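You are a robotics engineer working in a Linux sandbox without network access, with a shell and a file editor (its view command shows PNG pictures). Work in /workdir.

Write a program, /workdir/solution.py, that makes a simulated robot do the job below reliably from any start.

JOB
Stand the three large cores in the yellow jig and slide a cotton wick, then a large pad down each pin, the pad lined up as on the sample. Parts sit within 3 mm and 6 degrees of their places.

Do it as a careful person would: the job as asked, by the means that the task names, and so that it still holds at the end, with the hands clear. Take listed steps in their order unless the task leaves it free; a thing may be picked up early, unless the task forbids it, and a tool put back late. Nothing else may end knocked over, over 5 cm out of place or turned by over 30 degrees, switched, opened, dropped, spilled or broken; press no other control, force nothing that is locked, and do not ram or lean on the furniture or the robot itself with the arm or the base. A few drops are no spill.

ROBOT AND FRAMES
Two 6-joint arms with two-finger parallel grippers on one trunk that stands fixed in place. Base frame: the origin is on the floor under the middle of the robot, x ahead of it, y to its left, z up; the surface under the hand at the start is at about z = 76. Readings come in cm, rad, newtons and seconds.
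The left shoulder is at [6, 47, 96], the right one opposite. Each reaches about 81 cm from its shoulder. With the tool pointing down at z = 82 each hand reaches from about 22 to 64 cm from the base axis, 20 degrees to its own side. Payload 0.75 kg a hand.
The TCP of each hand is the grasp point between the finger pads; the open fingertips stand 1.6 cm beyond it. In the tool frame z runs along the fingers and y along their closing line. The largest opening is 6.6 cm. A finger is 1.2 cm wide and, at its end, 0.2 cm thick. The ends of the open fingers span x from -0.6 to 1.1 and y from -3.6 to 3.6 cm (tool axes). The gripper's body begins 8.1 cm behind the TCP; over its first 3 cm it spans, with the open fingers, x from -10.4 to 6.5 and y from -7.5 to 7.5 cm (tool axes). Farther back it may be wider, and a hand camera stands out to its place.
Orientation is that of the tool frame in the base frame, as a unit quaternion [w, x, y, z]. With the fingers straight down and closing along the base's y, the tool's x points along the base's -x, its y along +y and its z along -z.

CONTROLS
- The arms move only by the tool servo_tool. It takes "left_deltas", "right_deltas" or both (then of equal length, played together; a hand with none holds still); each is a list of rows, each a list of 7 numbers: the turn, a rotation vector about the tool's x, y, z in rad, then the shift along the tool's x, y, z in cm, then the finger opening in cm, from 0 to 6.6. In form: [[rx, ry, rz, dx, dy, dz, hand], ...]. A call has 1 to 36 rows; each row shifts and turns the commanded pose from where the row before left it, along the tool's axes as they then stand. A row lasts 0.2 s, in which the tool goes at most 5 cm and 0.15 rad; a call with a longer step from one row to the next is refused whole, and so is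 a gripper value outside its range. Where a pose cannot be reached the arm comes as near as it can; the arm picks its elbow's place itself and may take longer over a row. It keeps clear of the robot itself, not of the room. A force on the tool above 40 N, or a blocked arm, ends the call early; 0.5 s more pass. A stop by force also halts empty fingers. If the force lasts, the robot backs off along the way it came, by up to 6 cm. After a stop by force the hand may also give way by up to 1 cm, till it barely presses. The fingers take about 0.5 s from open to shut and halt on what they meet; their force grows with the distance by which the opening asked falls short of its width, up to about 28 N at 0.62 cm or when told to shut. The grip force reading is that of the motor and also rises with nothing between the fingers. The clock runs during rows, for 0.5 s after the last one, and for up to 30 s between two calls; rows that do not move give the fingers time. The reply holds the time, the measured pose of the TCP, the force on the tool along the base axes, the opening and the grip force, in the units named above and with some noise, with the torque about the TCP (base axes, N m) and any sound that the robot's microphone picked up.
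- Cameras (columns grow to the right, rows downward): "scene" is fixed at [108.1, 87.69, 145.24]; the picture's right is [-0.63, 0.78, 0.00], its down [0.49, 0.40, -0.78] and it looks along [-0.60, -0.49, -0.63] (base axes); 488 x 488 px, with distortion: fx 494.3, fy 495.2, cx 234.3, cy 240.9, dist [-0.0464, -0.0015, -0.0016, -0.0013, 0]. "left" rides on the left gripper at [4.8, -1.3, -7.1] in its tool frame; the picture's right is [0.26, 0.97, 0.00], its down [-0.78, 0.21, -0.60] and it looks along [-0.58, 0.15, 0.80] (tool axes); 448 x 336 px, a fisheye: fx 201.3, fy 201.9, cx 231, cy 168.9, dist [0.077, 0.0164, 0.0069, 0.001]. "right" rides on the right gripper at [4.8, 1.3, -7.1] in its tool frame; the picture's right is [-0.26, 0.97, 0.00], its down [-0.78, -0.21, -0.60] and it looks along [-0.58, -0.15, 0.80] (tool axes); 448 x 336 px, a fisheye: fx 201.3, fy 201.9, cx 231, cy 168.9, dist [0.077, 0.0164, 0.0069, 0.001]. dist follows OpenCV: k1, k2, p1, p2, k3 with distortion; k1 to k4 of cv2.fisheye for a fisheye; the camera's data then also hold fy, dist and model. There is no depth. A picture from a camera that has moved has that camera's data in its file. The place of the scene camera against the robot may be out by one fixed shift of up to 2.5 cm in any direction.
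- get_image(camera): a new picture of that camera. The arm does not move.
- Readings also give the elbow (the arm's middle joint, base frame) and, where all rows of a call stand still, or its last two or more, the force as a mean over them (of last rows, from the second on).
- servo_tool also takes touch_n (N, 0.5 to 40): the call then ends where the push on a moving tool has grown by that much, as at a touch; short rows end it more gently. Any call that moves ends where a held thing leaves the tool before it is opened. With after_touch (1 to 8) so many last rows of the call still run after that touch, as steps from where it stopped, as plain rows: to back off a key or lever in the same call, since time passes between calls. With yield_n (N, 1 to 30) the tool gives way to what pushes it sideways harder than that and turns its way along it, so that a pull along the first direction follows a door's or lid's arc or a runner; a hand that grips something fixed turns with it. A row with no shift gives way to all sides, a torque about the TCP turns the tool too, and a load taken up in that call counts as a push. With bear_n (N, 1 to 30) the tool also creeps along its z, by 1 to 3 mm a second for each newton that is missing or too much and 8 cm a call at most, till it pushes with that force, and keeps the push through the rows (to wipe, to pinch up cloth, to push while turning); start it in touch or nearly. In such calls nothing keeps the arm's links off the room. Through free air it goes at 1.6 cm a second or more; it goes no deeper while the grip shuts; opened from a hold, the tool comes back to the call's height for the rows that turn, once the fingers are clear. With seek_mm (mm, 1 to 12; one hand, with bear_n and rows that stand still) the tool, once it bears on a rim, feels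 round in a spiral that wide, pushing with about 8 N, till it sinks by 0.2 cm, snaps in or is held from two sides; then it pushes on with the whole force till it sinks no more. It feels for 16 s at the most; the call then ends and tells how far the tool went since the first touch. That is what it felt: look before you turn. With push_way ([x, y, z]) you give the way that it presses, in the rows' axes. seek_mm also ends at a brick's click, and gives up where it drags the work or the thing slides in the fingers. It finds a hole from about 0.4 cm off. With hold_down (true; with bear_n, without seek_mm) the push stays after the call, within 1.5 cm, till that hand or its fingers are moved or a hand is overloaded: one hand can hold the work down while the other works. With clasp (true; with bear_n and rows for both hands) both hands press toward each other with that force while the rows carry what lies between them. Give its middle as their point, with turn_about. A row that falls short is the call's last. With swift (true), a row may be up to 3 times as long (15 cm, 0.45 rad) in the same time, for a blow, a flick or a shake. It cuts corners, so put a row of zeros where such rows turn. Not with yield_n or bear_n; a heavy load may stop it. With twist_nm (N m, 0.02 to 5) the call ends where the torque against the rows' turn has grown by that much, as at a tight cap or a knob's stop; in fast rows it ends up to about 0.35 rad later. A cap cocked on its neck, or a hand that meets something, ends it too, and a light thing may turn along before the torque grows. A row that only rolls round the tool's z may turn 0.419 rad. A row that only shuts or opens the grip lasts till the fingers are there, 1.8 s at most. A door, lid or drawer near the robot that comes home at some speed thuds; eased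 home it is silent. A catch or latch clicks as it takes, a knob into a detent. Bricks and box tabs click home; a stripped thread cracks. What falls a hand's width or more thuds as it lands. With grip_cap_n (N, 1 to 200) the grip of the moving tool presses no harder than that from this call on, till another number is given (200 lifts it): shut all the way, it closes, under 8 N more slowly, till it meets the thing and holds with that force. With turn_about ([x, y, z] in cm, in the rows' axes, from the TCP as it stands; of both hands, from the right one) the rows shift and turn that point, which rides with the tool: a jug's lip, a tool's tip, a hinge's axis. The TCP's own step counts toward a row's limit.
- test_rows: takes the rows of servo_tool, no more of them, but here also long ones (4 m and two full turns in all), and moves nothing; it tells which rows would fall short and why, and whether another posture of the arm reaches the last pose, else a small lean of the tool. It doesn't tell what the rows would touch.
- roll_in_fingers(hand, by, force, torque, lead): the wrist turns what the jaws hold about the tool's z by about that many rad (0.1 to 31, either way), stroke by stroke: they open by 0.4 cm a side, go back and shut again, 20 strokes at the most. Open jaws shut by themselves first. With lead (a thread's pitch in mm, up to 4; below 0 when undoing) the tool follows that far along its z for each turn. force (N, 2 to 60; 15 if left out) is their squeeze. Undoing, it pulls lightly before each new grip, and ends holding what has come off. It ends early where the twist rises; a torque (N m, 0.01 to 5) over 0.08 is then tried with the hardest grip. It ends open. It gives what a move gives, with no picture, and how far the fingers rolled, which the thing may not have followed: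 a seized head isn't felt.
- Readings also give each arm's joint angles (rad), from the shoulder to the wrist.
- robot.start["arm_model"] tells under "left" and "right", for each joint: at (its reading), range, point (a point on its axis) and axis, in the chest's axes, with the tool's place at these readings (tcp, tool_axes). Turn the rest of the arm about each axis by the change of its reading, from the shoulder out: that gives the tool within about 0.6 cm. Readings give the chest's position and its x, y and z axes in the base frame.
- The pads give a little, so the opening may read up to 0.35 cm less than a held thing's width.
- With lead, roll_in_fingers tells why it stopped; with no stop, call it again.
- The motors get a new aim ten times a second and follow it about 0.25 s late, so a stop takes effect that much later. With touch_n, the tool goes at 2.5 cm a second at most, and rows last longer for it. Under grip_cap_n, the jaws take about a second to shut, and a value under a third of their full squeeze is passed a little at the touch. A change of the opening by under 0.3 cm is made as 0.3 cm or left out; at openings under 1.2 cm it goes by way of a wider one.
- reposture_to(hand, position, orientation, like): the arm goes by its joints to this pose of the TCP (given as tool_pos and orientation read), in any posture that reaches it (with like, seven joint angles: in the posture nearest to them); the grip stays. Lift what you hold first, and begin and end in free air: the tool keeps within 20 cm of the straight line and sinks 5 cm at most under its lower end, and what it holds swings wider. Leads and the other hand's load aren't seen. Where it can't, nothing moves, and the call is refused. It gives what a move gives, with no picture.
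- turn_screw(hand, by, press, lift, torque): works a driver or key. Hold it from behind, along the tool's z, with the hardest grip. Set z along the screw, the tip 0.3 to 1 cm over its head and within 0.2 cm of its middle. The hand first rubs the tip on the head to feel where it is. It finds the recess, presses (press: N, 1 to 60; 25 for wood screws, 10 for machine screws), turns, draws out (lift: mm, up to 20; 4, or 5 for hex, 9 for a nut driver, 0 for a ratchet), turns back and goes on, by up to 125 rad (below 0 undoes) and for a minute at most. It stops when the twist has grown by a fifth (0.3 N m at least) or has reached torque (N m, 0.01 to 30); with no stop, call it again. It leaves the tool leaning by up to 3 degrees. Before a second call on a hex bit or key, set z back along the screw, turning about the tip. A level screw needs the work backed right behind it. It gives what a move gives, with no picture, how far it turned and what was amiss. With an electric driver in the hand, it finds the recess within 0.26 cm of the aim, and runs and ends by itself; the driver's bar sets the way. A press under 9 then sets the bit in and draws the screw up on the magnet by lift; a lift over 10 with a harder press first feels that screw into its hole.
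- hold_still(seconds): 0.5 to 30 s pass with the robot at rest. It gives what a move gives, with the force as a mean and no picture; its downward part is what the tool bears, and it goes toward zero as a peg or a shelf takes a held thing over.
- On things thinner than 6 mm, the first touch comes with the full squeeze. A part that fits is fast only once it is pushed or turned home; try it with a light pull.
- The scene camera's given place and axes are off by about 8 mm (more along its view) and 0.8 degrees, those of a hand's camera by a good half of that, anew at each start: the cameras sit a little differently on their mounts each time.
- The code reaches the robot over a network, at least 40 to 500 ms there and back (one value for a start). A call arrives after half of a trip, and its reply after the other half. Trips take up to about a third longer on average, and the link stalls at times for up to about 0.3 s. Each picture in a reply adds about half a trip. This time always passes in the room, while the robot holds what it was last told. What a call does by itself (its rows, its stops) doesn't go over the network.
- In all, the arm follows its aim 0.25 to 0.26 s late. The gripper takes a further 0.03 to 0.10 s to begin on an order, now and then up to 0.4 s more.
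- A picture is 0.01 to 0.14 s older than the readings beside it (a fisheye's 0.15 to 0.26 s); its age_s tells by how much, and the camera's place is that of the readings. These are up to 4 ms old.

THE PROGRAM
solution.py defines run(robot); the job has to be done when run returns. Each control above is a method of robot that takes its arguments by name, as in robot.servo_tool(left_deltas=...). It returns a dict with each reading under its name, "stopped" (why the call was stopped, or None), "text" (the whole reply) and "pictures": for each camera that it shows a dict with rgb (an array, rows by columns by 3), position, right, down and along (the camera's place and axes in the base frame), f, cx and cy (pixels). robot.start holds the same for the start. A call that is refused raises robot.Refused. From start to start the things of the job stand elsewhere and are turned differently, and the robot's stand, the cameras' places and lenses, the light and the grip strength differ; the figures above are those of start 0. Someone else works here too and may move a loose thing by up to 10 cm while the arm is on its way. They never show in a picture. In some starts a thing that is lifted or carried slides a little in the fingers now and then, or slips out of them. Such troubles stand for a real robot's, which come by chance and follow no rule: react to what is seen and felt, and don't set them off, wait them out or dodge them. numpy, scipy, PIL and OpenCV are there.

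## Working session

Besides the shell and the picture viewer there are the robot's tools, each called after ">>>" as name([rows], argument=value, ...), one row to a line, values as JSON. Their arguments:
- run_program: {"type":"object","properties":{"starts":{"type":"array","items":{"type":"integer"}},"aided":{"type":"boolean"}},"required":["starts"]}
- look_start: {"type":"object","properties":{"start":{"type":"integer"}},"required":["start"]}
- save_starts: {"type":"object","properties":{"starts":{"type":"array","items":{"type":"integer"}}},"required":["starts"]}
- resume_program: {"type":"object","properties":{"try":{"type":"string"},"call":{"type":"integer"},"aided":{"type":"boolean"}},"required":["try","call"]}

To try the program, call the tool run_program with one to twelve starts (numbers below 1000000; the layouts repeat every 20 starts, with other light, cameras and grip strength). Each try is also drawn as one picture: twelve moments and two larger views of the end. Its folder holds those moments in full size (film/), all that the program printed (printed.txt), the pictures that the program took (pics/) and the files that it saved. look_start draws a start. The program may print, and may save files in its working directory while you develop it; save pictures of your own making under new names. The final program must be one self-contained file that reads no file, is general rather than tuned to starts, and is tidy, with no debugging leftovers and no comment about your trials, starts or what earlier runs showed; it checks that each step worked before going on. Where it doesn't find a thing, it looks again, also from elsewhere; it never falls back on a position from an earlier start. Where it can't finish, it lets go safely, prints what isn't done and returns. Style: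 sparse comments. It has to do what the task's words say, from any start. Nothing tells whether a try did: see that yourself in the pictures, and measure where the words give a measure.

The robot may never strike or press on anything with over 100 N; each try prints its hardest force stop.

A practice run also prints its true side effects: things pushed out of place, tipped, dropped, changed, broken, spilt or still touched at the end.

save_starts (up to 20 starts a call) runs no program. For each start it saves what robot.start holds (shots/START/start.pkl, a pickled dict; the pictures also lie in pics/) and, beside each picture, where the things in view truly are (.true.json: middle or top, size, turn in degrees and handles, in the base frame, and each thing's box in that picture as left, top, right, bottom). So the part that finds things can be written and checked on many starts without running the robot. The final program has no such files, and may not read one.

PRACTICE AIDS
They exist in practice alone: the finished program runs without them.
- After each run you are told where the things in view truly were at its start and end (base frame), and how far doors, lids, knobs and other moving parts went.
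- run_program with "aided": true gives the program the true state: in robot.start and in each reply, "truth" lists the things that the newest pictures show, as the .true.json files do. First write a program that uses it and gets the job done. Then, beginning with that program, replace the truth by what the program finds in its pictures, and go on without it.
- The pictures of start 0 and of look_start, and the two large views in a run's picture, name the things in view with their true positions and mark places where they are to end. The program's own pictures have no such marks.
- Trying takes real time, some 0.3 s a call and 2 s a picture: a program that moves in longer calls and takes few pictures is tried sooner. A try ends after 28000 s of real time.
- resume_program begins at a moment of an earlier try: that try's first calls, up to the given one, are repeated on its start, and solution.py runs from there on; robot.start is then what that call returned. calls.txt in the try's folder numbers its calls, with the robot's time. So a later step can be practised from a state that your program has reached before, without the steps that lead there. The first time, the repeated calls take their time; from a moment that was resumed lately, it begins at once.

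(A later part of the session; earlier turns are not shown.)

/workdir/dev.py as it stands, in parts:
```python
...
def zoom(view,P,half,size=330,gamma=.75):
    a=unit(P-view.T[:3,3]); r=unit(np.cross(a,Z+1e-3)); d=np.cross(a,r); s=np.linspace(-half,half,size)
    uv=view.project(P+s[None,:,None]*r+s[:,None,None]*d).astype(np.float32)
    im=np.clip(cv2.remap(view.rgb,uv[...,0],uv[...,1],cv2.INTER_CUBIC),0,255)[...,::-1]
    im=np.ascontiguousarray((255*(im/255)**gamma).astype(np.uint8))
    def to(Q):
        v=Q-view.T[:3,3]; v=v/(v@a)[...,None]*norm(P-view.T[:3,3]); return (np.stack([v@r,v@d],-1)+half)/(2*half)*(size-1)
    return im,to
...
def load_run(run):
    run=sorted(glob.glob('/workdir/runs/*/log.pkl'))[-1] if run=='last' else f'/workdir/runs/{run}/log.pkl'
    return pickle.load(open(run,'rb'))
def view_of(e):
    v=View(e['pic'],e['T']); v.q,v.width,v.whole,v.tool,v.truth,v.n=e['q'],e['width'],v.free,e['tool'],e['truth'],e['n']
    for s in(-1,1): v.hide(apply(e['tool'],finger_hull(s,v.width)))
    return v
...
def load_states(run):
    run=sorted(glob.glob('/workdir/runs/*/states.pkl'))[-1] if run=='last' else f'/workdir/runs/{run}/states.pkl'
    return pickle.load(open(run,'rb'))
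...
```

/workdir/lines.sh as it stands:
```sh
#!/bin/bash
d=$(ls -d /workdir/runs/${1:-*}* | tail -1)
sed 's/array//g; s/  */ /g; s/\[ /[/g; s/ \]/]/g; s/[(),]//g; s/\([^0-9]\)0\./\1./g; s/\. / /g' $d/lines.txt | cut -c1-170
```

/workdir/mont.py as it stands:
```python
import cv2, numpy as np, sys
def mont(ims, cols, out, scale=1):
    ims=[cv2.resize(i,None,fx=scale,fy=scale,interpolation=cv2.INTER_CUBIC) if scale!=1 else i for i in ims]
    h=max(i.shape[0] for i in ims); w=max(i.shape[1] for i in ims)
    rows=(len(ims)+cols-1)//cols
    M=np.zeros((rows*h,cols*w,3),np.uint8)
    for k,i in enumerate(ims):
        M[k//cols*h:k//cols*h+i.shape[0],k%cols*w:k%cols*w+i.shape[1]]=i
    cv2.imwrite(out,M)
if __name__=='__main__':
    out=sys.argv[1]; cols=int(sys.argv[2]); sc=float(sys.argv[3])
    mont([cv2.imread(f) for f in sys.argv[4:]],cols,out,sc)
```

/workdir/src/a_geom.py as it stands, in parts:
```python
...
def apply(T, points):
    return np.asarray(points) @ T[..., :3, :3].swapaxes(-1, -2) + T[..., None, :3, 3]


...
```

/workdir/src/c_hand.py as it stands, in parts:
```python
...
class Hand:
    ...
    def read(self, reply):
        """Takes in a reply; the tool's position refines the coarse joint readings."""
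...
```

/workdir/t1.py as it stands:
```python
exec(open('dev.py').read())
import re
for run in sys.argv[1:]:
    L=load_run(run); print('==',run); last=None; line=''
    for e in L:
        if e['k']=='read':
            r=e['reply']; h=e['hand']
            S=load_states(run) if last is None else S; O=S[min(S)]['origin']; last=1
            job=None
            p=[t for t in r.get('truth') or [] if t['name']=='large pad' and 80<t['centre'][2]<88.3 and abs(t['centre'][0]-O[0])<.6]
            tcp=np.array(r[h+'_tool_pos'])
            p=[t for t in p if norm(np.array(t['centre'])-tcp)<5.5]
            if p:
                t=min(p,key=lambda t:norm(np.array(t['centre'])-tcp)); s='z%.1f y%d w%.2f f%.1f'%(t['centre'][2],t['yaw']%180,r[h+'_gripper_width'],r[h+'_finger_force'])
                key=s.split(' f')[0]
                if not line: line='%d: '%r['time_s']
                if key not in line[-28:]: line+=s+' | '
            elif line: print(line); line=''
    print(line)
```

View /workdir/o.png

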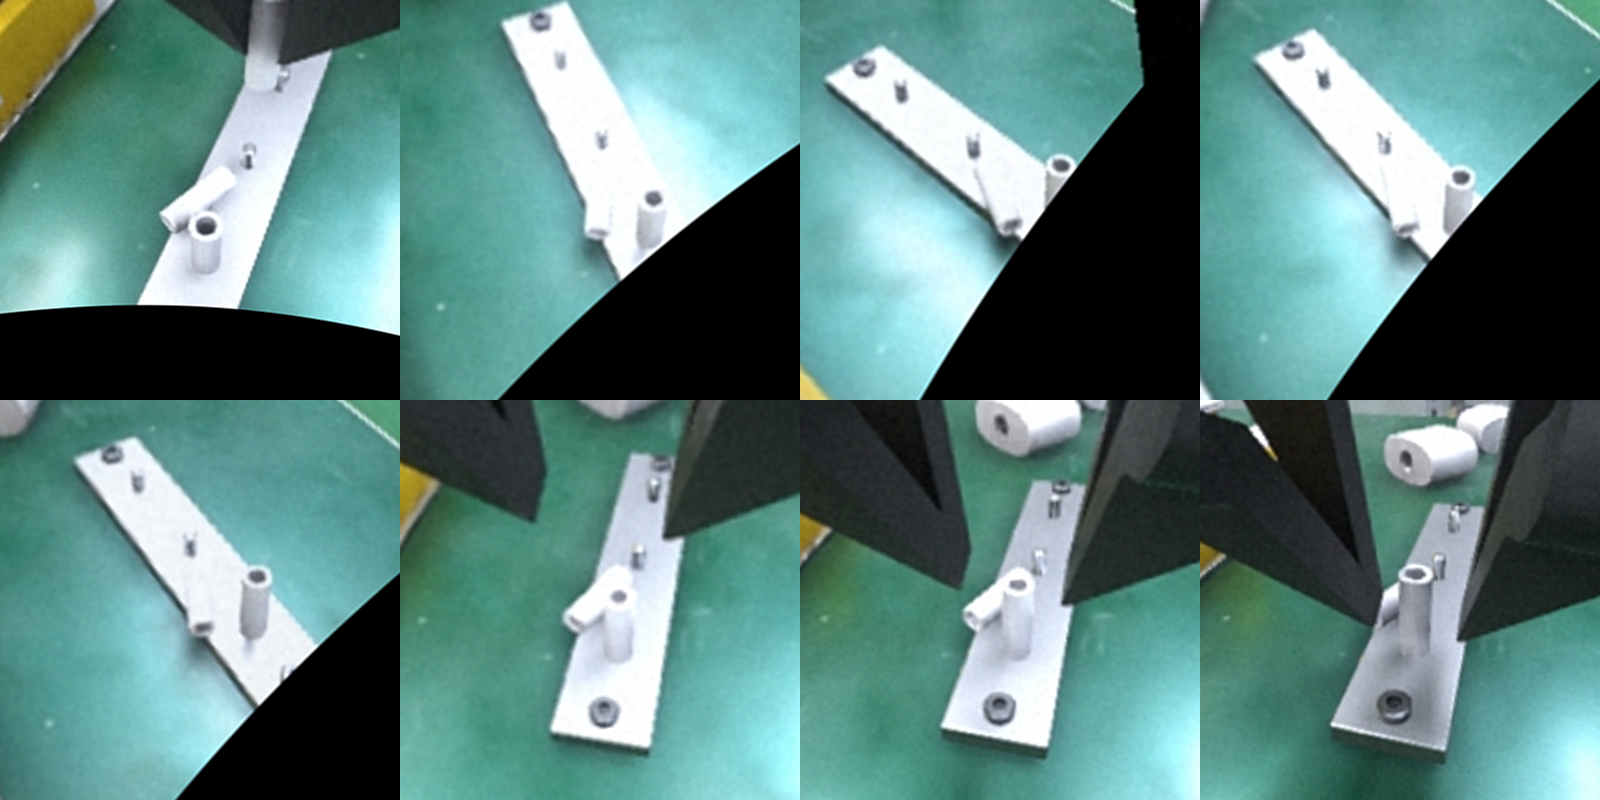

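```bash
cd /workdir; export OMP_NUM_THREADS=1; ./lines.sh 018_start9 | grep -v "settle" | awk '$1>=340 && $1<=376' | cut -c1-140 | grep -v spot; cat > t2.py <<'E'
exec(open('dev.py').read())
L=load_run('018_start9'); P=[e for e in L if e['k']=='pic']; S=load_states('018_start9'); O=S[min(S)]['origin']
for e in L:
    if e['k']=='read' and 355<e['reply']['time_s']<400:
        r=e['reply']; h=e['hand']; print(r['time_s'],r[h+'_tool_pos'],r[h+'_gripper_width'],r[h+'_finger_force'],[(t['centre'],t.get('tilt')) for t in r.get('truth') or [] if t['name']=='cotton wick' and t['centre'][1]<-1.6],r['text'][:0], r.get('sound'))
ims=[]
for n in (52,53,54,55,57,58):
    e=P[n]; v=view_of(e); ims.append(zoom(v,apply(e['tool'],[[.4,0,1.4]])[0],3,400,1)[0])
cv2.imwrite('o.png',np.vstack([np.hstack(ims[:3]),np.hstack(ims[3:])]))
E
python3 t2.py
```

```text
341 dipped [.02 .04 -1.04 -.1 .1 .2] [-4.5 5.9 -1.2]
343 down -.15 [.04 -.05 .12 -.2  .1] [-2.8 2.8 .4] 4.34 26.9
347 locate core [49] sup 1.00 n 67 moved [-.02 -.05 .17 .1 .3 -.4] true [.02 -.05 -.22] 0 0 0
347 misfit [.06 .17 .35 .41]
347 CHECKPOINT 148 cpu 70
347 MOVE wick left [-10.5 -8.1] .8 25d .0 
356 locate wick [50] sup .88 n 50 moved [.09  .03 .4 .4 -.1] true [-.08 -  -.03] 0 1 -90
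356 locate pad [50] sup .40 n 8 moved [- .12 -.02 .1 -.1 -1.3] true [.08 -.11 -.04] 90 88 2
356 locate pad [50] sup .91 n 45 moved [.05 .07 -.01 -.6 .7 -.7] true [-.02 -.12 -.12] 90 90 -1
359 locate wick [50 51] sup .85 n 100 moved [.09 .02 .07 .3 .3 -.2] true [-.08 -.02 -.07] 0 0 -90
362 locate wick [50 51 52] sup .85 n 150 moved [-.01 .02 .03 -.3 .2 -.1] true [-.07 -.04 -.1] 0 1 -90
365 grip .5 11.0 [-1.9 5.7 11.2]
368 track 53 sup .25 n 15 .5 11.3
368 slid sup .45 n 16 [.24 .03 -.23 -.5 3.4 .2]
368 in hand [.41  1.34] [-   -  .] [-.28 .04 -.4] 17 1 -81
368 vantage .0 3.0 1.36
372 track 54 sup .15 n 13 .5 11.4
372 slid sup .47 n 30 [1.02 .01 .28 - 4.4 -.]
372 in hand [.41  1.34] [-   -  .] [-.29 -.1  -.4] 18 0 -82
372 vantage .0 3.0 1.36
376 track 55 sup .10 n 15 .5 11.2
376 slid sup .40 n 16 [.26 .03 -.27 -.5 3.6 .2]
376 in hand [.41  1.34] [-   -  .] [-.26 -.01 -.33] 17 0 -83
376 locate core [54 55] sup .88 n 138 moved [.14 -.04 .1 -.3 .9 -.4] true [-.14 -.06 -.15] 0 1 0
355.6 [36.98, -1.99, 85.97] 2.14 0.0 [([38.0, -5.1, 77.8], 0)]  None
358.6 [37.89, -3.53, 82.54] 2.14 0.1 [([38.0, -5.1, 77.8], 0)]  None
361.9 [38.17, -4.79, 79.66] 2.14 0.0 [([38.0, -5.1, 77.8], 0)]  None
365.2 [38.15, -4.88, 79.98] 0.5 11.0 [([37.8, -5.2, 77.9], 17)]  None
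368.1 [38.14, -5.14, 83.77] 0.5 11.3 [([37.9, -5.5, 81.6], 17)]  None
371.9 [45.46, 2.9, 90.24] 0.5 11.4 []  None
375.5 [51.3, 3.96, 90.16] 0.5 11.2 []  None
379.4 [48.72, 3.26, 89.85] 0.5 11.2 []  None
380.9 [48.67, 3.29, 89.58] 0.5 10.9 []  None
384.5 [48.76, 3.1, 88.77] 0.46 9.9 []  None
386.6 [48.71, 3.06, 90.23] 0.46 9.6 []  None
389.0 [45.6, 2.78, 90.08] 0.48 9.8 []  None
392.8 [51.6, 3.88, 90.3] 0.38 8.3 []  None
394.6 [51.58, 3.93, 90.09] 2.09 0.1 []  None
397.1 [51.14, 5.44, 93.78] 2.09 0.1 []  None
399.6 [49.59, 12.12, 87.78] 6.55 0.1 []  None
```

View /workdir/o.png

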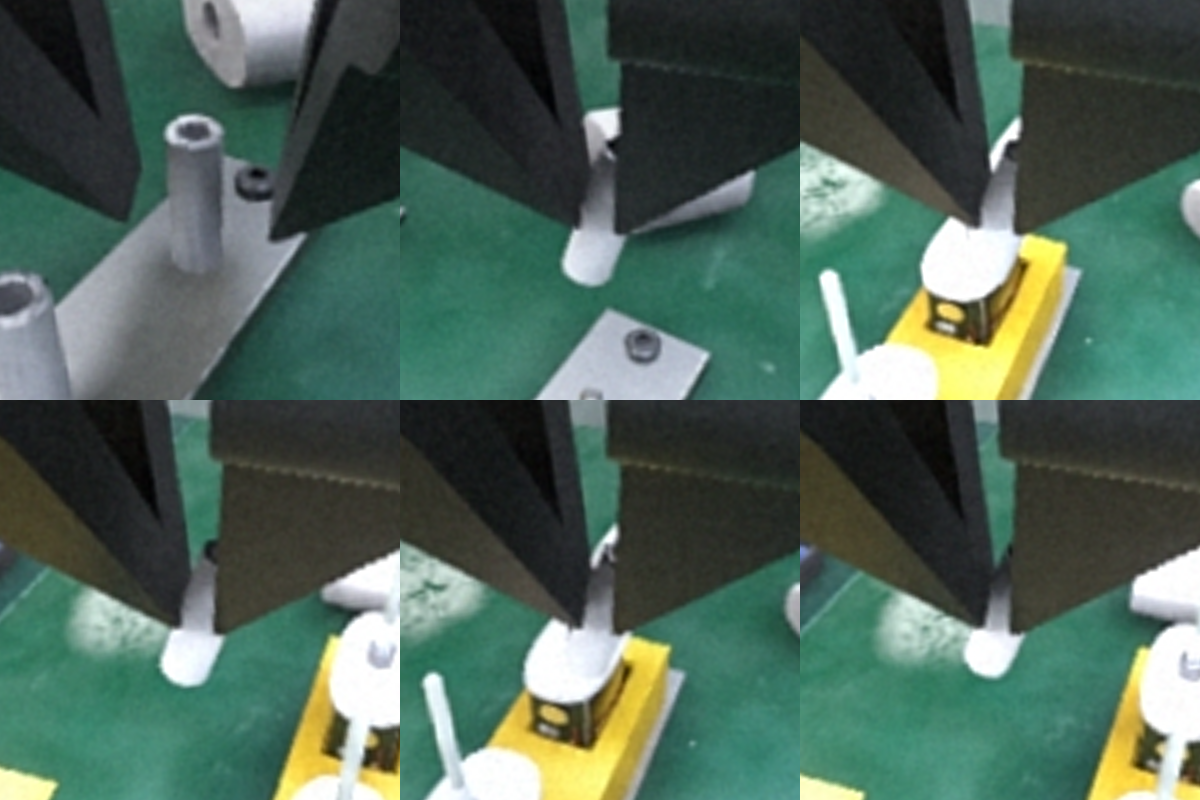

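```bash
cd /workdir; export OMP_NUM_THREADS=1; python3 t1.py 018_start{7,13,17} | cut -c1-330; for s in 7 13 17; do echo == $s; ./lines.sh 018_start$s | grep -E "MOVE|TROUBLE|misfit|INSPECT|STOP|turned" | cut -c1-70 | awk '/MOVE pad/{f=1} f||/TROUBLE/' ; done
```

```text
== 018_start7
544: z86.9 y90 w3.15 f4.1 | z85.8 y91 w3.69 f0.7 | z83.0 y94 w3.97 f0.1 | z83.0 y94 w5.17 f0.0 | 
560: z83.0 y94 w3.78 f0.0 | z83.0 y94 w2.09 f19.5 | z83.2 y91 w2.05 f18.2 | z83.0 y91 w2.05 f18.1 | z83.0 y91 w3.74 f0.0 | 
607: z88.2 y87 w3.36 f3.2 | z87.9 y87 w3.36 f3.0 | z88.0 y87 w3.36 f2.8 | z86.3 y89 w3.36 f3.6 | z85.8 y88 w3.70 f3.1 | z85.7 y87 w3.95 f4.2 | z85.8 y86 w3.91 f18.2 | z85.7 y86 w4.12 f5.2 | z85.5 y88 w3.95 f1.6 | z85.5 y88 w3.93 f0.9 | z84.3 y89 w3.93 f1.4 | z83.2 y89 w3.93 f1.1 | z83.0 y89 w5.22 f0.0 | 
678: z88.2 y90 w3.33 f3.0 | z86.7 y90 w3.33 f3.4 | z86.0 y90 w3.70 f1.6 | z85.7 y89 w3.97 f2.0 | z85.1 y87 w3.93 f0.6 | z84.0 y87 w3.93 f1.2 | z82.9 y87 w3.93 f0.8 | z83.0 y87 w5.22 f0.0 | 
706: z83.0 y87 w3.78 f0.1 | z83.0 y88 w2.13 f3.7 | z83.1 y91 w2.13 f3.6 | z83.2 y91 w2.13 f3.8 | z83.4 y91 w2.13 f3.0 | z83.0 y91 w3.84 f0.1 | 

== 018_start13
586: z86.7 y89 w3.29 f3.3 | z83.0 y91 w3.62 f0.0 | z83.0 y91 w4.03 f0.0 | z83.0 y91 w5.23 f0.0 | 
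630: z88.0 y88 w3.34 f3.3 | z86.5 y91 w3.34 f2.9 | z85.8 y91 w3.67 f2.0 | z85.7 y91 w4.01 f1.3 | z84.8 y92 w4.01 f0.4 | z83.7 y93 w4.01 f1.2 | z83.0 y93 w4.01 f0.0 | z83.0 y93 w5.21 f0.1 | 
665: z83.0 y93 w3.77 f0.2 | z83.0 y93 w2.18 f2.8 | z83.2 y89 w2.16 f1.2 | z83.4 y89 w2.16 f1.5 | z83.3 y89 w2.16 f1.5 | z83.5 y89 w2.16 f1.2 | z83.1 y89 w2.16 f1.3 | z83.0 y89 w2.16 f0.9 | z83.0 y89 w3.77 f0.1 | 
767: z86.6 y91 w3.29 f3.3 | z85.9 y90 w3.60 f2.2 | z83.0 y101 w4.01 f0.1 | z83.0 y101 w5.21 f0.0 | 
789: z83.0 y101 w3.72 f0.1 | z83.0 y101 w2.18 f2.6 | z83.1 y90 w2.16 f1.6 | z83.0 y90 w3.74 f0.1 | 

== 018_start17
584: z88.1 y89 w3.27 f3.0 | z86.5 y89 w3.30 f3.2 | z85.8 y86 w3.60 f2.2 | z83.0 y78 w4.02 f0.1 | z83.0 y78 w5.22 f0.1 | 
608: z83.0 y78 w3.81 f0.1 | z83.1 y79 w2.10 f30.7 | z83.4 y90 w2.10 f30.2 | z83.2 y90 w2.10 f29.9 | z83.0 y91 w3.81 f0.0 | 
704: z88.1 y90 w3.30 f3.5 | z88.2 y90 w3.30 f3.9 | 
713: z86.6 y90 w3.30 f3.7 | z85.8 y90 w3.63 f1.7 | z85.8 y91 w3.99 f0.7 | z85.5 y89 w4.02 f1.6 | z85.4 y86 w3.99 f0.9 | z84.2 y80 w3.99 f0.8 | z83.0 y81 w5.19 f0.2 | 
743: z83.0 y81 w3.69 f0.1 | z83.0 y81 w2.19 f4.5 | z83.1 y90 w2.16 f3.8 | z83.0 y90 w3.84 f0.0 | 
844: z88.1 y90 w3.30 f3.8 | z86.6 y90 w3.30 f3.6 | z85.8 y91 w3.66 f2.1 | z85.7 y91 w3.99 f1.1 | z85.4 y92 w4.02 f1.5 | z84.9 y95 w3.99 f0.7 | z84.0 y97 w3.99 f0.9 | z83.0 y97 w5.19 f0.1 | 
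871: z83.0 y97 w3.69 f0.0 | z82.9 y97 w2.19 f4.8 | z83.1 y90 w2.19 f4.5 | z83.2 y90 w2.19 f4.6 | z83.1 y90 w2.19 f4.3 | z83.1 y90 w2.22 f4.9 | z83.1 y90 w2.19 f4.8 | z83.0 y89 w2.19 f5.0 | z83.0 y89 w3.81 f0.0 | 

== 7
506 MOVE pad right [1.5 -13.8] 4.4 40t -6.6 
523 STOP stopped in row 1 right hand: the held thing left the tool; th
552 misfit [.12 -.13 1.3 3.7]
552 MOVE pad right [-.1 -6.7] 2.5 0d -6.6 ADJUST
566 STOP stopped in row 3 right hand: the held thing left the tool; th
571 turned [-.03 -.03 .06 .1 -.1 -.1] [1.8 1.4 -1.2] 2.05 18.1
575 misfit [.05 .09 .56 .77]
575 MOVE pad right [-16.7 .6] 4.4 70d .0 
592 STOP stopped in row 3 right hand: the held thing left the tool; th
623 STOP stopped in row 5 right hand: the held thing left the tool; th
639 misfit [.18 .11 1.6 2.18]
639 MOVE pad right [-6.9 -14.2] 4.4 45t 6.6 
660 STOP stopped in row 2 right hand: the held thing left the tool; th
697 misfit [.09 -.01 1.28 2.94]
697 MOVE pad right [- 6.5] 2.5 30d 6.6 ADJUST
712 STOP stopped in row 3 right hand: the held thing left the tool; th
719 turned [.14 .1 .5 .1 -.4 .1] [-7.9 -6 -.6] 2.13 3.0
726 misfit [.12 .13 .49 .16]
730 INSPECT [.03 .11 1 .27]
732 INSPECT [.1 .08 .93 2.22]
736 INSPECT [.13 .12 .38 .29]
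== 13
202 TROUBLE a core is not where it was
255 TROUBLE a core is not where it was
544 MOVE pad right [6.7 -15.] 4.4 40t -6.6 
565 STOP stopped in row 1 right hand: the held thing left the tool; th
593 misfit [ .09 .85 .62]
593 MOVE pad right [-16.1 2.3] 4.4 55d .0 
652 misfit [.13 .09 .83 5.47]
652 MOVE pad left [ .1] 2.5 10d .0 ADJUST
673 STOP stopped in row 5 left hand: the held thing left the tool; the
674 STOP stopped in row 1 left hand: the held thing left the tool; the
681 turned [-.03 -.05 .22 .1 .1 -.1] [1.7 -1.9 -2.3] 2.16 .9
685 misfit [.19 .14 .64 .26]
685 MOVE pad right [-10.7 -23.8] 4.4 95t [-16 -15.] 
726 MOVE pad left [-15.7 -14.9] 4.4 135d 6.6 
749 STOP stopped in row 3 left hand: the held thing left the tool; the
774 misfit [.15 -.11 .55 11.54]
774 MOVE pad left [-.1 6.5] 2.5 0d 6.6 ADJUST
796 STOP stopped in row 7 left hand: the held thing left the tool; the
799 turned [ .04 .28 -.1 .1 .1] [-4 4 -3.1] 2.16 1.3
803 misfit [.22 .1 1.1 1.55]
806 INSPECT [.03 .03 1.35 .45]
810 INSPECT [.08 .11 1.3 2.85]
812 INSPECT [.29 .21 1.52 1.71]
== 17
544 MOVE pad right [-11.7 -27.6] 4.4 65d -6.6 
566 STOP stopped in row 3 right hand: the held thing left the tool; th
601 misfit [.02 .03 .91 11.44]
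601 MOVE pad right [- -6.6] 2.5 40t -6.6 ADJUST
615 STOP stopped in row 3 right hand: the held thing left the tool; th
619 turned [.01 .02 .04 -.3 -.3 -.1] [-3 -2.3 -2.5] 2.1 29.9
623 misfit [.1 -.02 1.19 2.08]
623 MOVE pad right [-15.3 -16.8] 4.4 85d [-16 -6.] 
644 STOP stopped in row 2 right hand: the held thing left the tool; th
663 MOVE pad left [-15.9 -5.9] 4.4 55t 6.6 
686 STOP stopped in row 3 left hand: the held thing left the tool; the
728 misfit [.11 -.05 1.49 8.53]
728 MOVE pad left [-.1 6.6] 2.5 20t 6.6 ADJUST
754 turned [.02 -.03 .07  - .2] [-5.3 3.4 -2.7] 2.16 3.8
758 misfit [.03 -.09 .3 .08]
758 MOVE pad right [-8.2 -20.6] 4.4 80d [-16 -6.] 
802 MOVE pad left [-16 -5.8] 4.4 50t .0 
824 STOP stopped in row 3 left hand: the held thing left the tool; the
862 misfit [.12 -.06 .5 6.87]
862 MOVE pad left [- -.1] 2.5 30d .0 ADJUST
888 turned [.04 .02 .38 -.1 .2 .2] [-6.9 4.4 -1.8] 2.19 4.8
898 misfit [.2 .11 .62 .8]
902 INSPECT [.19 .14 .27 2.11]
905 INSPECT [.11 .04 .36 1.04]
908 INSPECT [.09 .11 .67 1.34]
```

```bash
cd /workdir; wc -l src/*.py; cat build.sh; cat src/a_geom.py
```

```text
  164 src/a_geom.py
  316 src/b_vision.py
  256 src/c_hand.py
  142 src/d_plan.py
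  237 src/e_bench.py
  474 src/f_job.py
 1589 total
#!/bin/bash
# build.sh [final | extra.py]
cd /workdir
if [ "$1" = final ]; then cat src/[a-y]_*.py | grep -v '  #D$' > solution.py; else cat src/[a-y]_*.py $1 dbg.py > solution.py; fi
python3 -m py_compile solution.py && wc -l solution.py
"""Stands the three large cores in the yellow jig, then slides a wick and a pad down each pin.

Poses are 4x4 matrices in cm, in the jig's frame: its origin is on the table under the middle
of the jig, its y runs along the row of pockets. Each arm is calibrated against the jig with its
own camera, and every part is located by fitting its outline to the pictures.
"""
import collections
import contextlib
import copy
import functools
import itertools

import cv2
import numpy as np
from numpy.linalg import inv, norm
from scipy.spatial.transform import Rotation

X, Y, Z = np.eye(3)
DEG = np.pi / 180
def log(*a): pass  #D


class Trouble(Exception):
    """A step did not work."""


# ---------------------------------------------------------------- poses

def rot(v):
    v = np.asarray(v, float)
    a = norm(v, axis=-1)[..., None, None] / np.pi
    k = np.cross(np.eye(3), v[..., None, :])
    return np.eye(3) + np.sinc(a) * k + 0.5 * np.sinc(a / 2) ** 2 * k @ k


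def pose(p=(0, 0, 0), R=np.eye(3)):
    p, R = np.asarray(p, float), np.asarray(R, float)
    T = np.zeros(np.broadcast_shapes(p.shape[:-1], R.shape[:-2]) + (4, 4))
    T[..., :3, :3], T[..., :3, 3], T[..., 3, 3] = R, p, 1
    return T


def turn(axis, angle):
    return pose(R=rot(np.multiply.outer(angle, axis)))


def step(x):
    """The pose for a shift and a rotation vector."""
    x = np.asarray(x, float)
    return pose(x[..., :3], rot(x[..., 3:]))


def unstep(T):
    w = Rotation.from_matrix(T[..., :3, :3].reshape(-1, 3, 3)).as_rotvec()
    return np.concatenate([T[..., :3, 3], w.reshape(T.shape[:-2] + (3,))], -1)


def apply(T, points):
    return np.asarray(points) @ T[..., :3, :3].swapaxes(-1, -2) + T[..., None, :3, 3]


def between(A, B, t):
    return A @ step(np.multiply.outer(t, unstep(inv(A) @ B)))


def unit(v):
    return v / (norm(v, axis=-1, keepdims=True) + 1e-12)


def grid(*axes):
    return np.stack(np.meshgrid(*axes, indexing="ij"), -1).reshape(-1, len(axes)).astype(float)


def spread(*sigmas):
    return np.diag(np.square(np.hstack(sigmas)))


def linearise(f, x):
    r = f(x + 1e-5 * np.eye(len(x) + 1, len(x), -1))
    return r[0], (r[1:] - r[0]).T / 1e-5


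def free_in(frame, T, *sigmas):
    """The covariance, in its own frame, of a pose that may shift and turn so much in another."""
    A = inv(T) @ frame
    J = linearise(lambda d: unstep(A @ step(d) @ inv(A)), np.zeros(6))[1]
    return J @ spread(*sigmas) @ J.T


# ---------------------------------------------------------------- arm geometry

UPPER, FORE, TOOL, BEND = 30.594, 30.0, 20.0, 0.1974
Q_LOW = np.array([-3.0, -1.75, 0.42, -2.4, 0.22, -3.0])
Q_HIGH = np.array([3.0, 1.17, 2.9, 2.4, 2.1, 3.0])


def forward(side, q):
    """The tool's pose in the base frame; side is 1 for the right arm and -1 for the left."""
    q = np.moveaxis(q, -1, 0)
    return (pose((6, -47 * side, 96)) @ turn(Z, side * q[0]) @ turn(Y, q[1] + BEND)
            @ pose(UPPER * Z) @ turn(Y, q[2] - BEND) @ pose(FORE * Z) @ turn(Z, side * q[3])
            @ turn(Y, q[4]) @ turn(Z, side * q[5]) @ pose(TOOL * Z))


def backward(side, T):
    x, y, z = np.moveaxis(T[..., :3, 3] - TOOL * T[..., :3, 2] - (6, -47 * side, 96), -1, 0)
    heading, out = np.arctan2(y, x), np.hypot(x, y)
    elbow = np.arccos(np.clip((out**2 + z**2 - UPPER**2 - FORE**2) / (2 * UPPER * FORE), -1, 1))
    lean = np.arctan2(out, z) - np.arctan2(FORE * np.sin(elbow), UPPER + FORE * np.cos(elbow))
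    M = turn(Y, -lean - elbow) @ turn(Z, -heading) @ T
    return np.stack([side * heading, lean - BEND, elbow + BEND,
                     side * np.arctan2(M[..., 1, 2], M[..., 0, 2]),
                     np.arccos(np.clip(M[..., 2, 2], -1, 1)),
                     side * np.arctan2(M[..., 2, 1], -M[..., 2, 0])], -1)


def leeway(q):
    """How far, in rad, a posture is from the nearest joint limit or stretched pose."""
    return np.minimum(q - Q_LOW, Q_HIGH - q).min(-1)


def gripper_spheres(side, opening):
    """Rows of x, y, z, radius that cover a hand, in its tool frame."""
    rows = []
    for depth, s, across in grid([0, 0.6, 1.3, 2.1, 3, 4, 5.2, 6.5, 8], (-1, 1), (0, 0.5, 1)):
        x = (1 - across) * max(-0.2 - 0.36 * depth, -2.6) + across * (0.85 + 0.2 * depth)
        for y in (0.1 + 0.1 * depth, 0.25 + 0.43 * depth):
            rows.append([x, s * (opening / 2 + y), 1.55 - depth, 0.1 + 0.04 * depth])
    return np.vstack([rows,
                      grid((-2.3, 0, 2.3), np.linspace(-7.2, 7.2, 9), (-8.4, -11), [0.8]),
                      grid(np.linspace(-10.1, -4, 5), (-1.9, 0, 1.9), (-8.4, -10.4, -12.5), [0.8]),
                      grid((4.2, 6.1), (1.3 * side - 0.9, 1.3 * side + 0.9), (-7.2, -9), [0.8]),
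                      grid([0], [0], (-13, -16.5, -20), [4.6])])


def box(centre, half, T=np.eye(4)):
    return inv(T @ pose(centre)), np.array(half, float)


def distance(points, boxes):
    nearest = np.full(len(points), np.inf)
    for into, half in boxes:
        x, y, z = np.moveaxis(np.abs(apply(into, points)) - half, -1, 0)
        outside = np.sqrt(np.maximum(x, 0) ** 2 + np.maximum(y, 0) ** 2 + np.maximum(z, 0) ** 2)
        nearest = np.minimum(nearest, outside + np.minimum(np.maximum(np.maximum(x, y), z), 0))
    return nearest


def gaps(T, spheres, boxes):
    """The gap between the boxes and each sphere, for each pose in T that carries the spheres."""
    points = apply(T, spheres[:, :3])
    return distance(points.reshape(-1, 3), boxes).reshape(points.shape[:-1]) - spheres[:, 3]


def blocked(points, eye, boxes):
    """Which points have a box between them and the eye."""
    hit = np.zeros(len(points), bool)
    for into, half in boxes:
        start = apply(into, points)
        ends = (np.array([-half, half])[:, None] - start) / (apply(into, [eye]) - start + 1e-9)
        enter, leave = ends.min(0).max(1), ends.max(0).min(1)
        hit |= (np.maximum(enter, 0) < np.minimum(leave, 1))
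    return hit
```

```bash
cd /workdir; cat src/b_vision.py
```

```text
# ---------------------------------------------------------------- pictures and outline fitting

LIGHT, YELLOW, WHITE, EITHER = range(4)  # EITHER is the strongest of the others, with no side known to be brighter


class View:
    """A fisheye picture and the pose it was taken from."""

    def __init__(self, picture, T):
        self.T, self.k, self.screens = T, picture["dist"], []
        self.f = np.array([picture["f"], picture["fy"]])
        self.c = np.array([picture["cx"], picture["cy"]])
        self.rgb = picture["rgb"].astype(np.float32)
        r, g, b = np.moveaxis(self.rgb, -1, 0)
        self.planes = np.dstack([0.45 * (r + g) + 0.1 * b, 0.7 * (r - b), np.minimum(r, b)])
        soft = cv2.GaussianBlur(self.planes, (0, 0), 1.2)
        slope = np.stack([np.gradient(soft, axis=1), np.gradient(soft, axis=0)], -1)
        v, u = np.indices(r.shape)
        slope = np.concatenate([slope, slope[v, u, norm(slope, axis=-1).argmax(-1)][:, :, None]], 2)
        self.slope = slope / (norm(slope, axis=-1, keepdims=True) + 5)
        self.free = np.pad(np.hypot(u - self.c[0], v - self.c[1])[3:-3, 3:-3] < 232, 3)

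    def at(self, T):
        other = copy.copy(self)
        other.T = T
        return other

    def project(self, points):
        C = apply(inv(self.T), points)
        r = np.hypot(C[..., 0], C[..., 1]) + 1e-12
        t = np.minimum(np.arctan2(r, C[..., 2]), 1.5)
        bent = t * (1 + t * t * np.polyval(self.k[::-1], t * t))
        return C[..., :2] * (bent / r)[..., None] * self.f + self.c

    def pixel(self, uv):
        rows, columns = self.free.shape
        index = np.clip(np.rint(uv).astype(int), 0, (columns - 1, rows - 1))
        return index[..., 1], index[..., 0]

    def sees(self, points):
        return self.free[self.pixel(self.project(points))] & ~blocked(points, self.T[:3, 3], self.screens)

    def behind(self, screens):
        """The same view, leaving out what these boxes hide."""
        other = copy.copy(self)
        other.screens = screens
        return other

    def hide(self, points, margin=2):
        """Leaves out what lies behind the hull of these points."""
        mask = np.zeros(self.free.shape, np.uint8)
        hull = cv2.convexHull(np.rint(self.project(points)).astype(np.int32))
        cv2.fillConvexPoly(mask, hull, 1)
        cv2.polylines(mask, [hull], True, 1, 2 * margin)
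        self.free = self.free & (mask == 0)

    def sample(self, image, uv):
        uv = uv.astype(np.float32)
        return cv2.remap(image, uv[..., 0], uv[..., 1], cv2.INTER_LINEAR)

    def normals(self, edges, T):
        """Where the edge points fall, and the picture's direction towards their brighter side."""
        uv, along, bright = (self.project(apply(T, edges[:, :3] + 0.01 * d))
                             for d in (0, edges[:, 3:6], edges[:, 6:9]))
        n = unit((along - uv)[:, ::-1] * (-1, 1))
        return uv, n * np.sign((n * (bright - uv)).sum(1))[:, None]

    def match(self, edges, poses):
        """How well the outline agrees with the picture at each of some similar poses."""
        n = self.normals(edges, poses[0])[1]
        v, u = self.pixel(self.project(apply(poses, edges[:, :3])))
        agree = (self.slope[v, u, edges[:, 9].astype(int)] * n).sum(-1)
        agree = np.where(edges[:, 9] == EITHER, np.abs(agree), agree)
        return np.where(self.free[v, u], agree, 0.1).mean(-1)

    def snap(self, edges, T, reach):
        """The nearest picture edge to each outline point: place, normal and weight."""
        uv, n = self.normals(edges, T)
        s, i = np.arange(-reach - 1.5, reach + 1.6, 0.5), np.arange(len(edges))
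        line = uv[:, None] + s[:, None] * n[:, None]
        beside = n[:, None, ::-1] * (-1, 1)
        level = sum(self.sample(self.planes, line + d * beside) for d in (-1, 0, 1)) / 3
        s, rise = s[2:-2], (level[:, 4:] - level[:, :-4]) / 2
        rise = np.dstack([rise, np.abs(rise).max(-1)])[i, :, edges[:, 9].astype(int)]
        peak = (rise[:, 1:-1] >= rise[:, :-2]) & (rise[:, 1:-1] >= rise[:, 2:])
        merit = peak * np.sqrt(np.maximum(rise[:, 1:-1], 0)) * np.exp(-0.5 * (s[1:-1] / reach) ** 2)
        k = merit.argmax(1) + 1
        a, b, c = rise[i, k - 1], rise[i, k], rise[i, k + 1]
        found = uv + n * (s[k] + np.clip((c - a) / (8 * b - 4 * a - 4 * c + 1e-6), -0.5, 0.5))[:, None]
        good = (b > 3.5) & peak[i, k - 1] & self.free[self.pixel(found)]
        return found, n, good * np.minimum(b / 12, 1)


class Fit:
    """The pose near T, within the covariance, at which outlines best fit their views."""

    def __init__(self, pairs, T, covariance, reaches=(5, 4, 3, 2, 2), start=None):
        prior = inv(covariance)
        x = np.zeros(6) if start is None else unstep(inv(T) @ start)
        for reach in reaches:
            self.T, rows = T @ step(x), []
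            for view, outline in pairs:
                edges = outline((inv(self.T) @ view.T)[:3, 3])
                edges = edges[view.sees(apply(self.T, edges[:, :3]))]
                if len(edges):
                    found, n, weight = view.snap(edges, self.T, reach)
                    r, J = linearise(lambda d: ((view.project(apply(self.T @ step(d), edges[:, :3]))
                                                 - found) * n).sum(-1), np.zeros(6))
                    rows.append(np.column_stack([J, r, weight]))
            rows = np.vstack(rows + [np.zeros((1, 8))])
            J, r, weight, d = rows[:, :6], rows[:, 6], rows[:, 7], np.zeros(6)
            for _ in range(8):
                w = weight / np.sqrt(1 + ((r + J @ d) * 4 / reach) ** 2)
                A = J * w[:, None]
                d = -np.linalg.solve(A.T @ A + prior, A.T @ (r * w) + prior @ x)
            x, miss = unstep(inv(T) @ self.T @ step(d)), r + J @ d
        self.T, self.rows = T @ step(x), np.column_stack([A, miss * w])
        self.covariance = inv(A.T @ A + prior)
        self.count = len(rows) - 1
        self.support = np.sum((weight > 0) & (np.abs(miss) < 0.9)) / max(self.count, 20)


def search(pairs, T, covariance):
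    """Like Fit, for a pose that may be many pixels off."""
    random, root = np.random.default_rng(0), np.linalg.cholesky(covariance)
    outlines = [(view, outline((inv(T) @ view.T)[:3, 3])) for view, outline in pairs]
    outlines = [(view, edges[~blocked(apply(T, edges[:, :3]), view.T[:3, 3], view.screens)])
                for view, edges in outlines]
    kept = np.zeros((1, 6))
    for width, count, keep in ((1.2, 2500, 30), (0.3, 900, 12), (0.12, 600, 4)):
        tried = np.vstack([kept, kept[random.integers(len(kept), size=count)]
                           + width * random.standard_normal((count, 6))])
        poses = T @ step(tried @ root.T)
        merit = sum(view.match(edges[::len(edges) // 90 + 1], poses) for view, edges in outlines if len(edges))
        kept = tried[np.argsort(0.002 * (tried**2).sum(1) - merit / len(pairs))[:keep]]
    fits = [Fit(pairs, T, covariance, start=T @ step(root @ x)) for x in kept]
    return max(fits, key=lambda fit: fit.support)


# ---------------------------------------------------------------- outlines
# An outline is a table of points, each with its tangent, its brighter side and a colour plane,
# for an eye at a given place in the thing's own frame.

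def line(a, b, bright, plane, count, trim=0.15):
    a, b = np.array(a, float), np.array(b, float)
    points = a + np.linspace(trim, norm(b - a) - trim, count)[:, None] * unit(b - a)
    return np.hstack([points, np.tile(np.r_[unit(b - a), bright, plane], (count, 1))])


@functools.lru_cache(None)
def oval(a, b, power, count):
    """Points round a superellipse, and its outward normals there."""
    angle = (np.arange(count) + 0.5) * 2 * np.pi / count
    way = np.column_stack([np.cos(angle), np.sin(angle), 0 * angle])
    way /= norm(way, power, axis=1, keepdims=True)
    return way * (a, b, 0), unit(np.sign(way) * np.abs(way) ** (power - 1) / (a, b, 1))


def rim(shape, z, sign, plane, count):
    points, out = oval(*shape, count)
    return np.column_stack([points + z * Z, np.cross(Z, out), -sign * out, np.full(count, plane)])


def flanks(shape, low, high, eye, sign, plane, count):
    """The two lines where an upright oval rod turns away from the eye."""
    points, out = oval(*shape, 180)
    front = ((eye - points) * out).sum(1) > 0
    return np.vstack([np.empty((0, 10))]
                     + [line(points[i] + low * Z, points[i] + high * Z, -sign * out[i], plane, count)
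                        for i in np.flatnonzero(front != np.roll(front, 1))])


def cap(shape, z, up, eye, plane, count):
    """The part of a pale rod's end that stands against the background."""
    edges = rim(shape, z, 1, plane, count)
    front = ((eye - edges[:, :3]) * edges[:, 6:9]).sum(1) < 0
    shown = up * (eye[2] - z) > 0
    if not shown:
        edges[:, 6:9] = 0.3 * edges[:, 6:9] - up * Z
    return edges[front != shown]


def pad_outline(eye):
    shape, end, steep = (2.185, 1.245, 2.72), np.sign(eye[2]), (abs(eye[2]) - 1.7) / norm(eye[:2])
    edges = [flanks(shape, -1.6, 1.6, eye, 1, EITHER, 12)]
    edges += [cap(shape, up * 1.64, up, eye, EITHER, 40) for up in (-1, 1)]
    if steep > 0.35:
        face = rim((2.13, 1.195, 2.72), end * 1.71, 1, EITHER, 24)
        edges.append(face[face[:, 6:8] @ unit(eye[:2]) < -0.3])
    if steep > 0.9:
        edges.append(rim((0.44, 0.44, 2), end * 1.56, -1, WHITE, 12))
    return np.vstack(edges)


def squashed(outline, axis, ratio):
    scale = np.eye(3) + (ratio - 1) * np.outer(axis, axis)

    def narrower(eye):
        edges = outline(inv(scale) @ eye)
        return np.hstack([(edges[:, :9].reshape(-1, 3) @ scale).reshape(-1, 9), edges[:, 9:]])
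    return narrower


def wick_outline(eye):
    shape = (0.4, 0.4, 2)
    edges = [flanks(shape, -1.18, 1.18, eye, 1, EITHER, 12)]
    for up in (-1, 1):
        edges.append(cap(shape, up * 1.18, up, eye, EITHER, 16))
        if up * eye[2] > 1.2 + 0.4 * norm(eye[:2]):
            edges.append(rim((0.21, 0.21, 2), up * 1.18, -1, WHITE, 10))
    return np.vstack(edges)


PIN_TIP = 4.6
CORE_SOLID = [box((0.1, 0, -2.5), (1.8, 0.7, 2.1)), box((0, 0, -1.3), (1.5, 1.0, 0.9)),
              box((0, 0, -0.18), (1.85, 0.9, 0.1))]
LABEL = np.array([[-1.377, 0.834, -3.86], [1.257, 0.834, -3.86], [1.257, 0.834, -2.35], [-1.377, 0.834, -2.35]])


def core_outline(eye):
    flange, ball = (2.192, 1.22, 2.72), (PIN_TIP - 0.165) * Z
    sight = unit(eye - ball)
    out = rot(np.outer(np.linspace(-0.9, 0.9, 5), sight)) @ unit(Z - sight[2] * sight)
    edges = [flanks((0.15, 0.15, 2), 1.5, PIN_TIP - 0.1, eye, 1, EITHER, 12),
             np.column_stack([ball + 0.15 * out, np.cross(sight, out), -out, np.full(len(out), EITHER)]),
             cap(flange, -0.03, 1, eye, EITHER, 40), cap(flange, -0.37, -1, eye, EITHER, 40),
             flanks((1.782, 1.026, 3), -2.1, -0.7, eye, -1, LIGHT, 6)]
    if eye[1] > 0.3 * norm(eye):
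        edges += [line(a, b, LABEL.mean(0) - (a + b) / 2, LIGHT, 8, 0.25)
                  for a, b in zip(LABEL, np.roll(LABEL, 1, 0))]
    edges = np.vstack(edges)
    return edges[~blocked(edges[:, :3], eye, CORE_SOLID)]


POCKETS = (-6.6, 0.0, 6.6)
RACK = np.array([-10.51, -4.5, 0.0])
SAMPLE = np.array([0.5, 18.7, 0.0])


def station_outline(eye):
    hx, hy, top, foot = 1.9, 9.79, 2.953, 0.43
    rack, edges = RACK + 0.593 * Z, []
    for s in (-1, 1):
        flank, end = s * eye[0] > hx + 0.3, s * eye[1] > hy + 0.3
        edges += [line((s * hx, -hy, top), (s * hx, hy, top), -s * X, LIGHT if flank else YELLOW, 36),
                  line((-hx, s * hy, top), (hx, s * hy, top), -s * Y, LIGHT if end else YELLOW, 12),
                  line(rack + (s * 1.288, -6.4, 0), rack + (s * 1.288, 6.4, 0), -s * X, WHITE, 22),
                  line(rack + (-1.288, s * 6.4, 0), rack + (1.288, s * 6.4, 0), -s * Y, WHITE, 8)]
        for t in (-1, 1):
            if end != (t * eye[0] > hx + 0.3):
                edges.append(line((t * hx, s * hy, foot), (t * hx, s * hy, top),
                                  -t * X if end else -s * Y, YELLOW, 7))
        if end:
            edges.append(line((-hx, s * hy, foot), (hx, s * hy, foot), Z, YELLOW, 10))
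        if s * eye[1] > 0:
            edges.append(line((-2.2, s * 11.39, 0.33), (2.2, s * 11.39, 0.33), -s * Y, WHITE, 10))
        for y in POCKETS:
            if s * eye[0] > 0.6 * eye[2]:
                edges.append(line((s * 1.068, y - 2, top), (s * 1.068, y + 2, top), s * X, LIGHT, 7))
            if s * (eye[1] - y) > 0.6 * eye[2]:
                edges.append(line((-1, y + s * 2.014, top), (1, y + s * 2.014, top), s * Y, LIGHT, 5))
        if eye[0] < -6:
            z = 1.643 + s * 0.629
            edges += [line((-hx, s * 3.535, 1), (-hx, s * 3.535, 2.3), s * Y, YELLOW, 4),
                      line((-hx, -3.5, z), (-hx, 3.5, z), s * Z, YELLOW, 10)]
    return np.vstack(edges)


def finger_outline(opening):
    def outline(eye):
        edges = []
        for s in (-1, 1):
            far, near = np.array([[-0.155, s * opening / 2, 1.6], [0.827, s * opening / 2, 1.6]])
            outer = near + s * 0.187 * Y
            edges += [line(far, far + 4.5 * np.array([-0.363, s * 0.101, -1]), -X, LIGHT, 20, 0.25),
                      line(outer, outer + 3 * np.array([0.203, s * 0.434, -1]), X, LIGHT, 14, 0.25)]
            if opening / 2 > s * eye[1] + 0.4:
                edges.append(line(far, near, Z, LIGHT, 5, 0.25))
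        return np.vstack(edges)
    return outline


def finger_hull(s, opening):
    depth = np.linspace(0, 9.1, 8)[:, None]
    points = np.vstack([(-0.155, 0, 1.6) + depth * (-0.363, 0.101, -1),
                        (0.827, 0, 1.6) + depth * (0.203, 0.101, -1),
                        (0.827, 0.187, 1.6) + depth * (0.203, 0.434, -1)])
    return (points + opening / 2 * Y) * (1, s, 1)


def plan_view(view, image, height, centre, half, cell):
    """The image laid flat at a height: rows run along x and columns along y."""
    xs, ys = (np.arange(c - h, c + h, cell) for c, h in zip(centre, half))
    points = grid(xs, ys, [height]).reshape(len(xs), len(ys), 3)
    uv = view.project(points)
    return view.sample(image, uv), view.free[view.pixel(uv)], points


def spot_jig(view):
    """The rough pose of the one yellow bar of the jig's size in a picture, or None."""
    r, g, b = np.moveaxis(view.rgb, -1, 0)
    yellow = ((np.minimum(r, g) > 1.45 * b + 12) & (np.abs(r - g) < 0.25 * r)).astype(np.float32)
    flat, _, points = plan_view(view, yellow, 2.2, (0, 0), (30, 40), 0.25)
    best = (0.4, None)
    for yaw in np.arange(-24, 25, 4) * DEG:
        cells = np.abs(apply(turn(Z, -yaw), grid(*[np.arange(-56, 57) / 4] * 2, [0])))
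        inside = (cells[:, 0] < 2) & (cells[:, 1] < 9.8)
        around = (cells[:, 0] < 5.5) & (cells[:, 1] < 13) & ~((cells[:, 0] < 3) & (cells[:, 1] < 11))
        kernel = inside / inside.sum() - 1.5 * around / around.sum()
        merit = cv2.filter2D(flat, -1, kernel.reshape(113, 113).astype(np.float32))
        at = np.unravel_index(merit.argmax(), merit.shape)
        if merit[at] > best[0]:
            best = (merit[at], pose(points[at] * (1, 1, 0)) @ turn(Z, yaw))
    return best[1]
```

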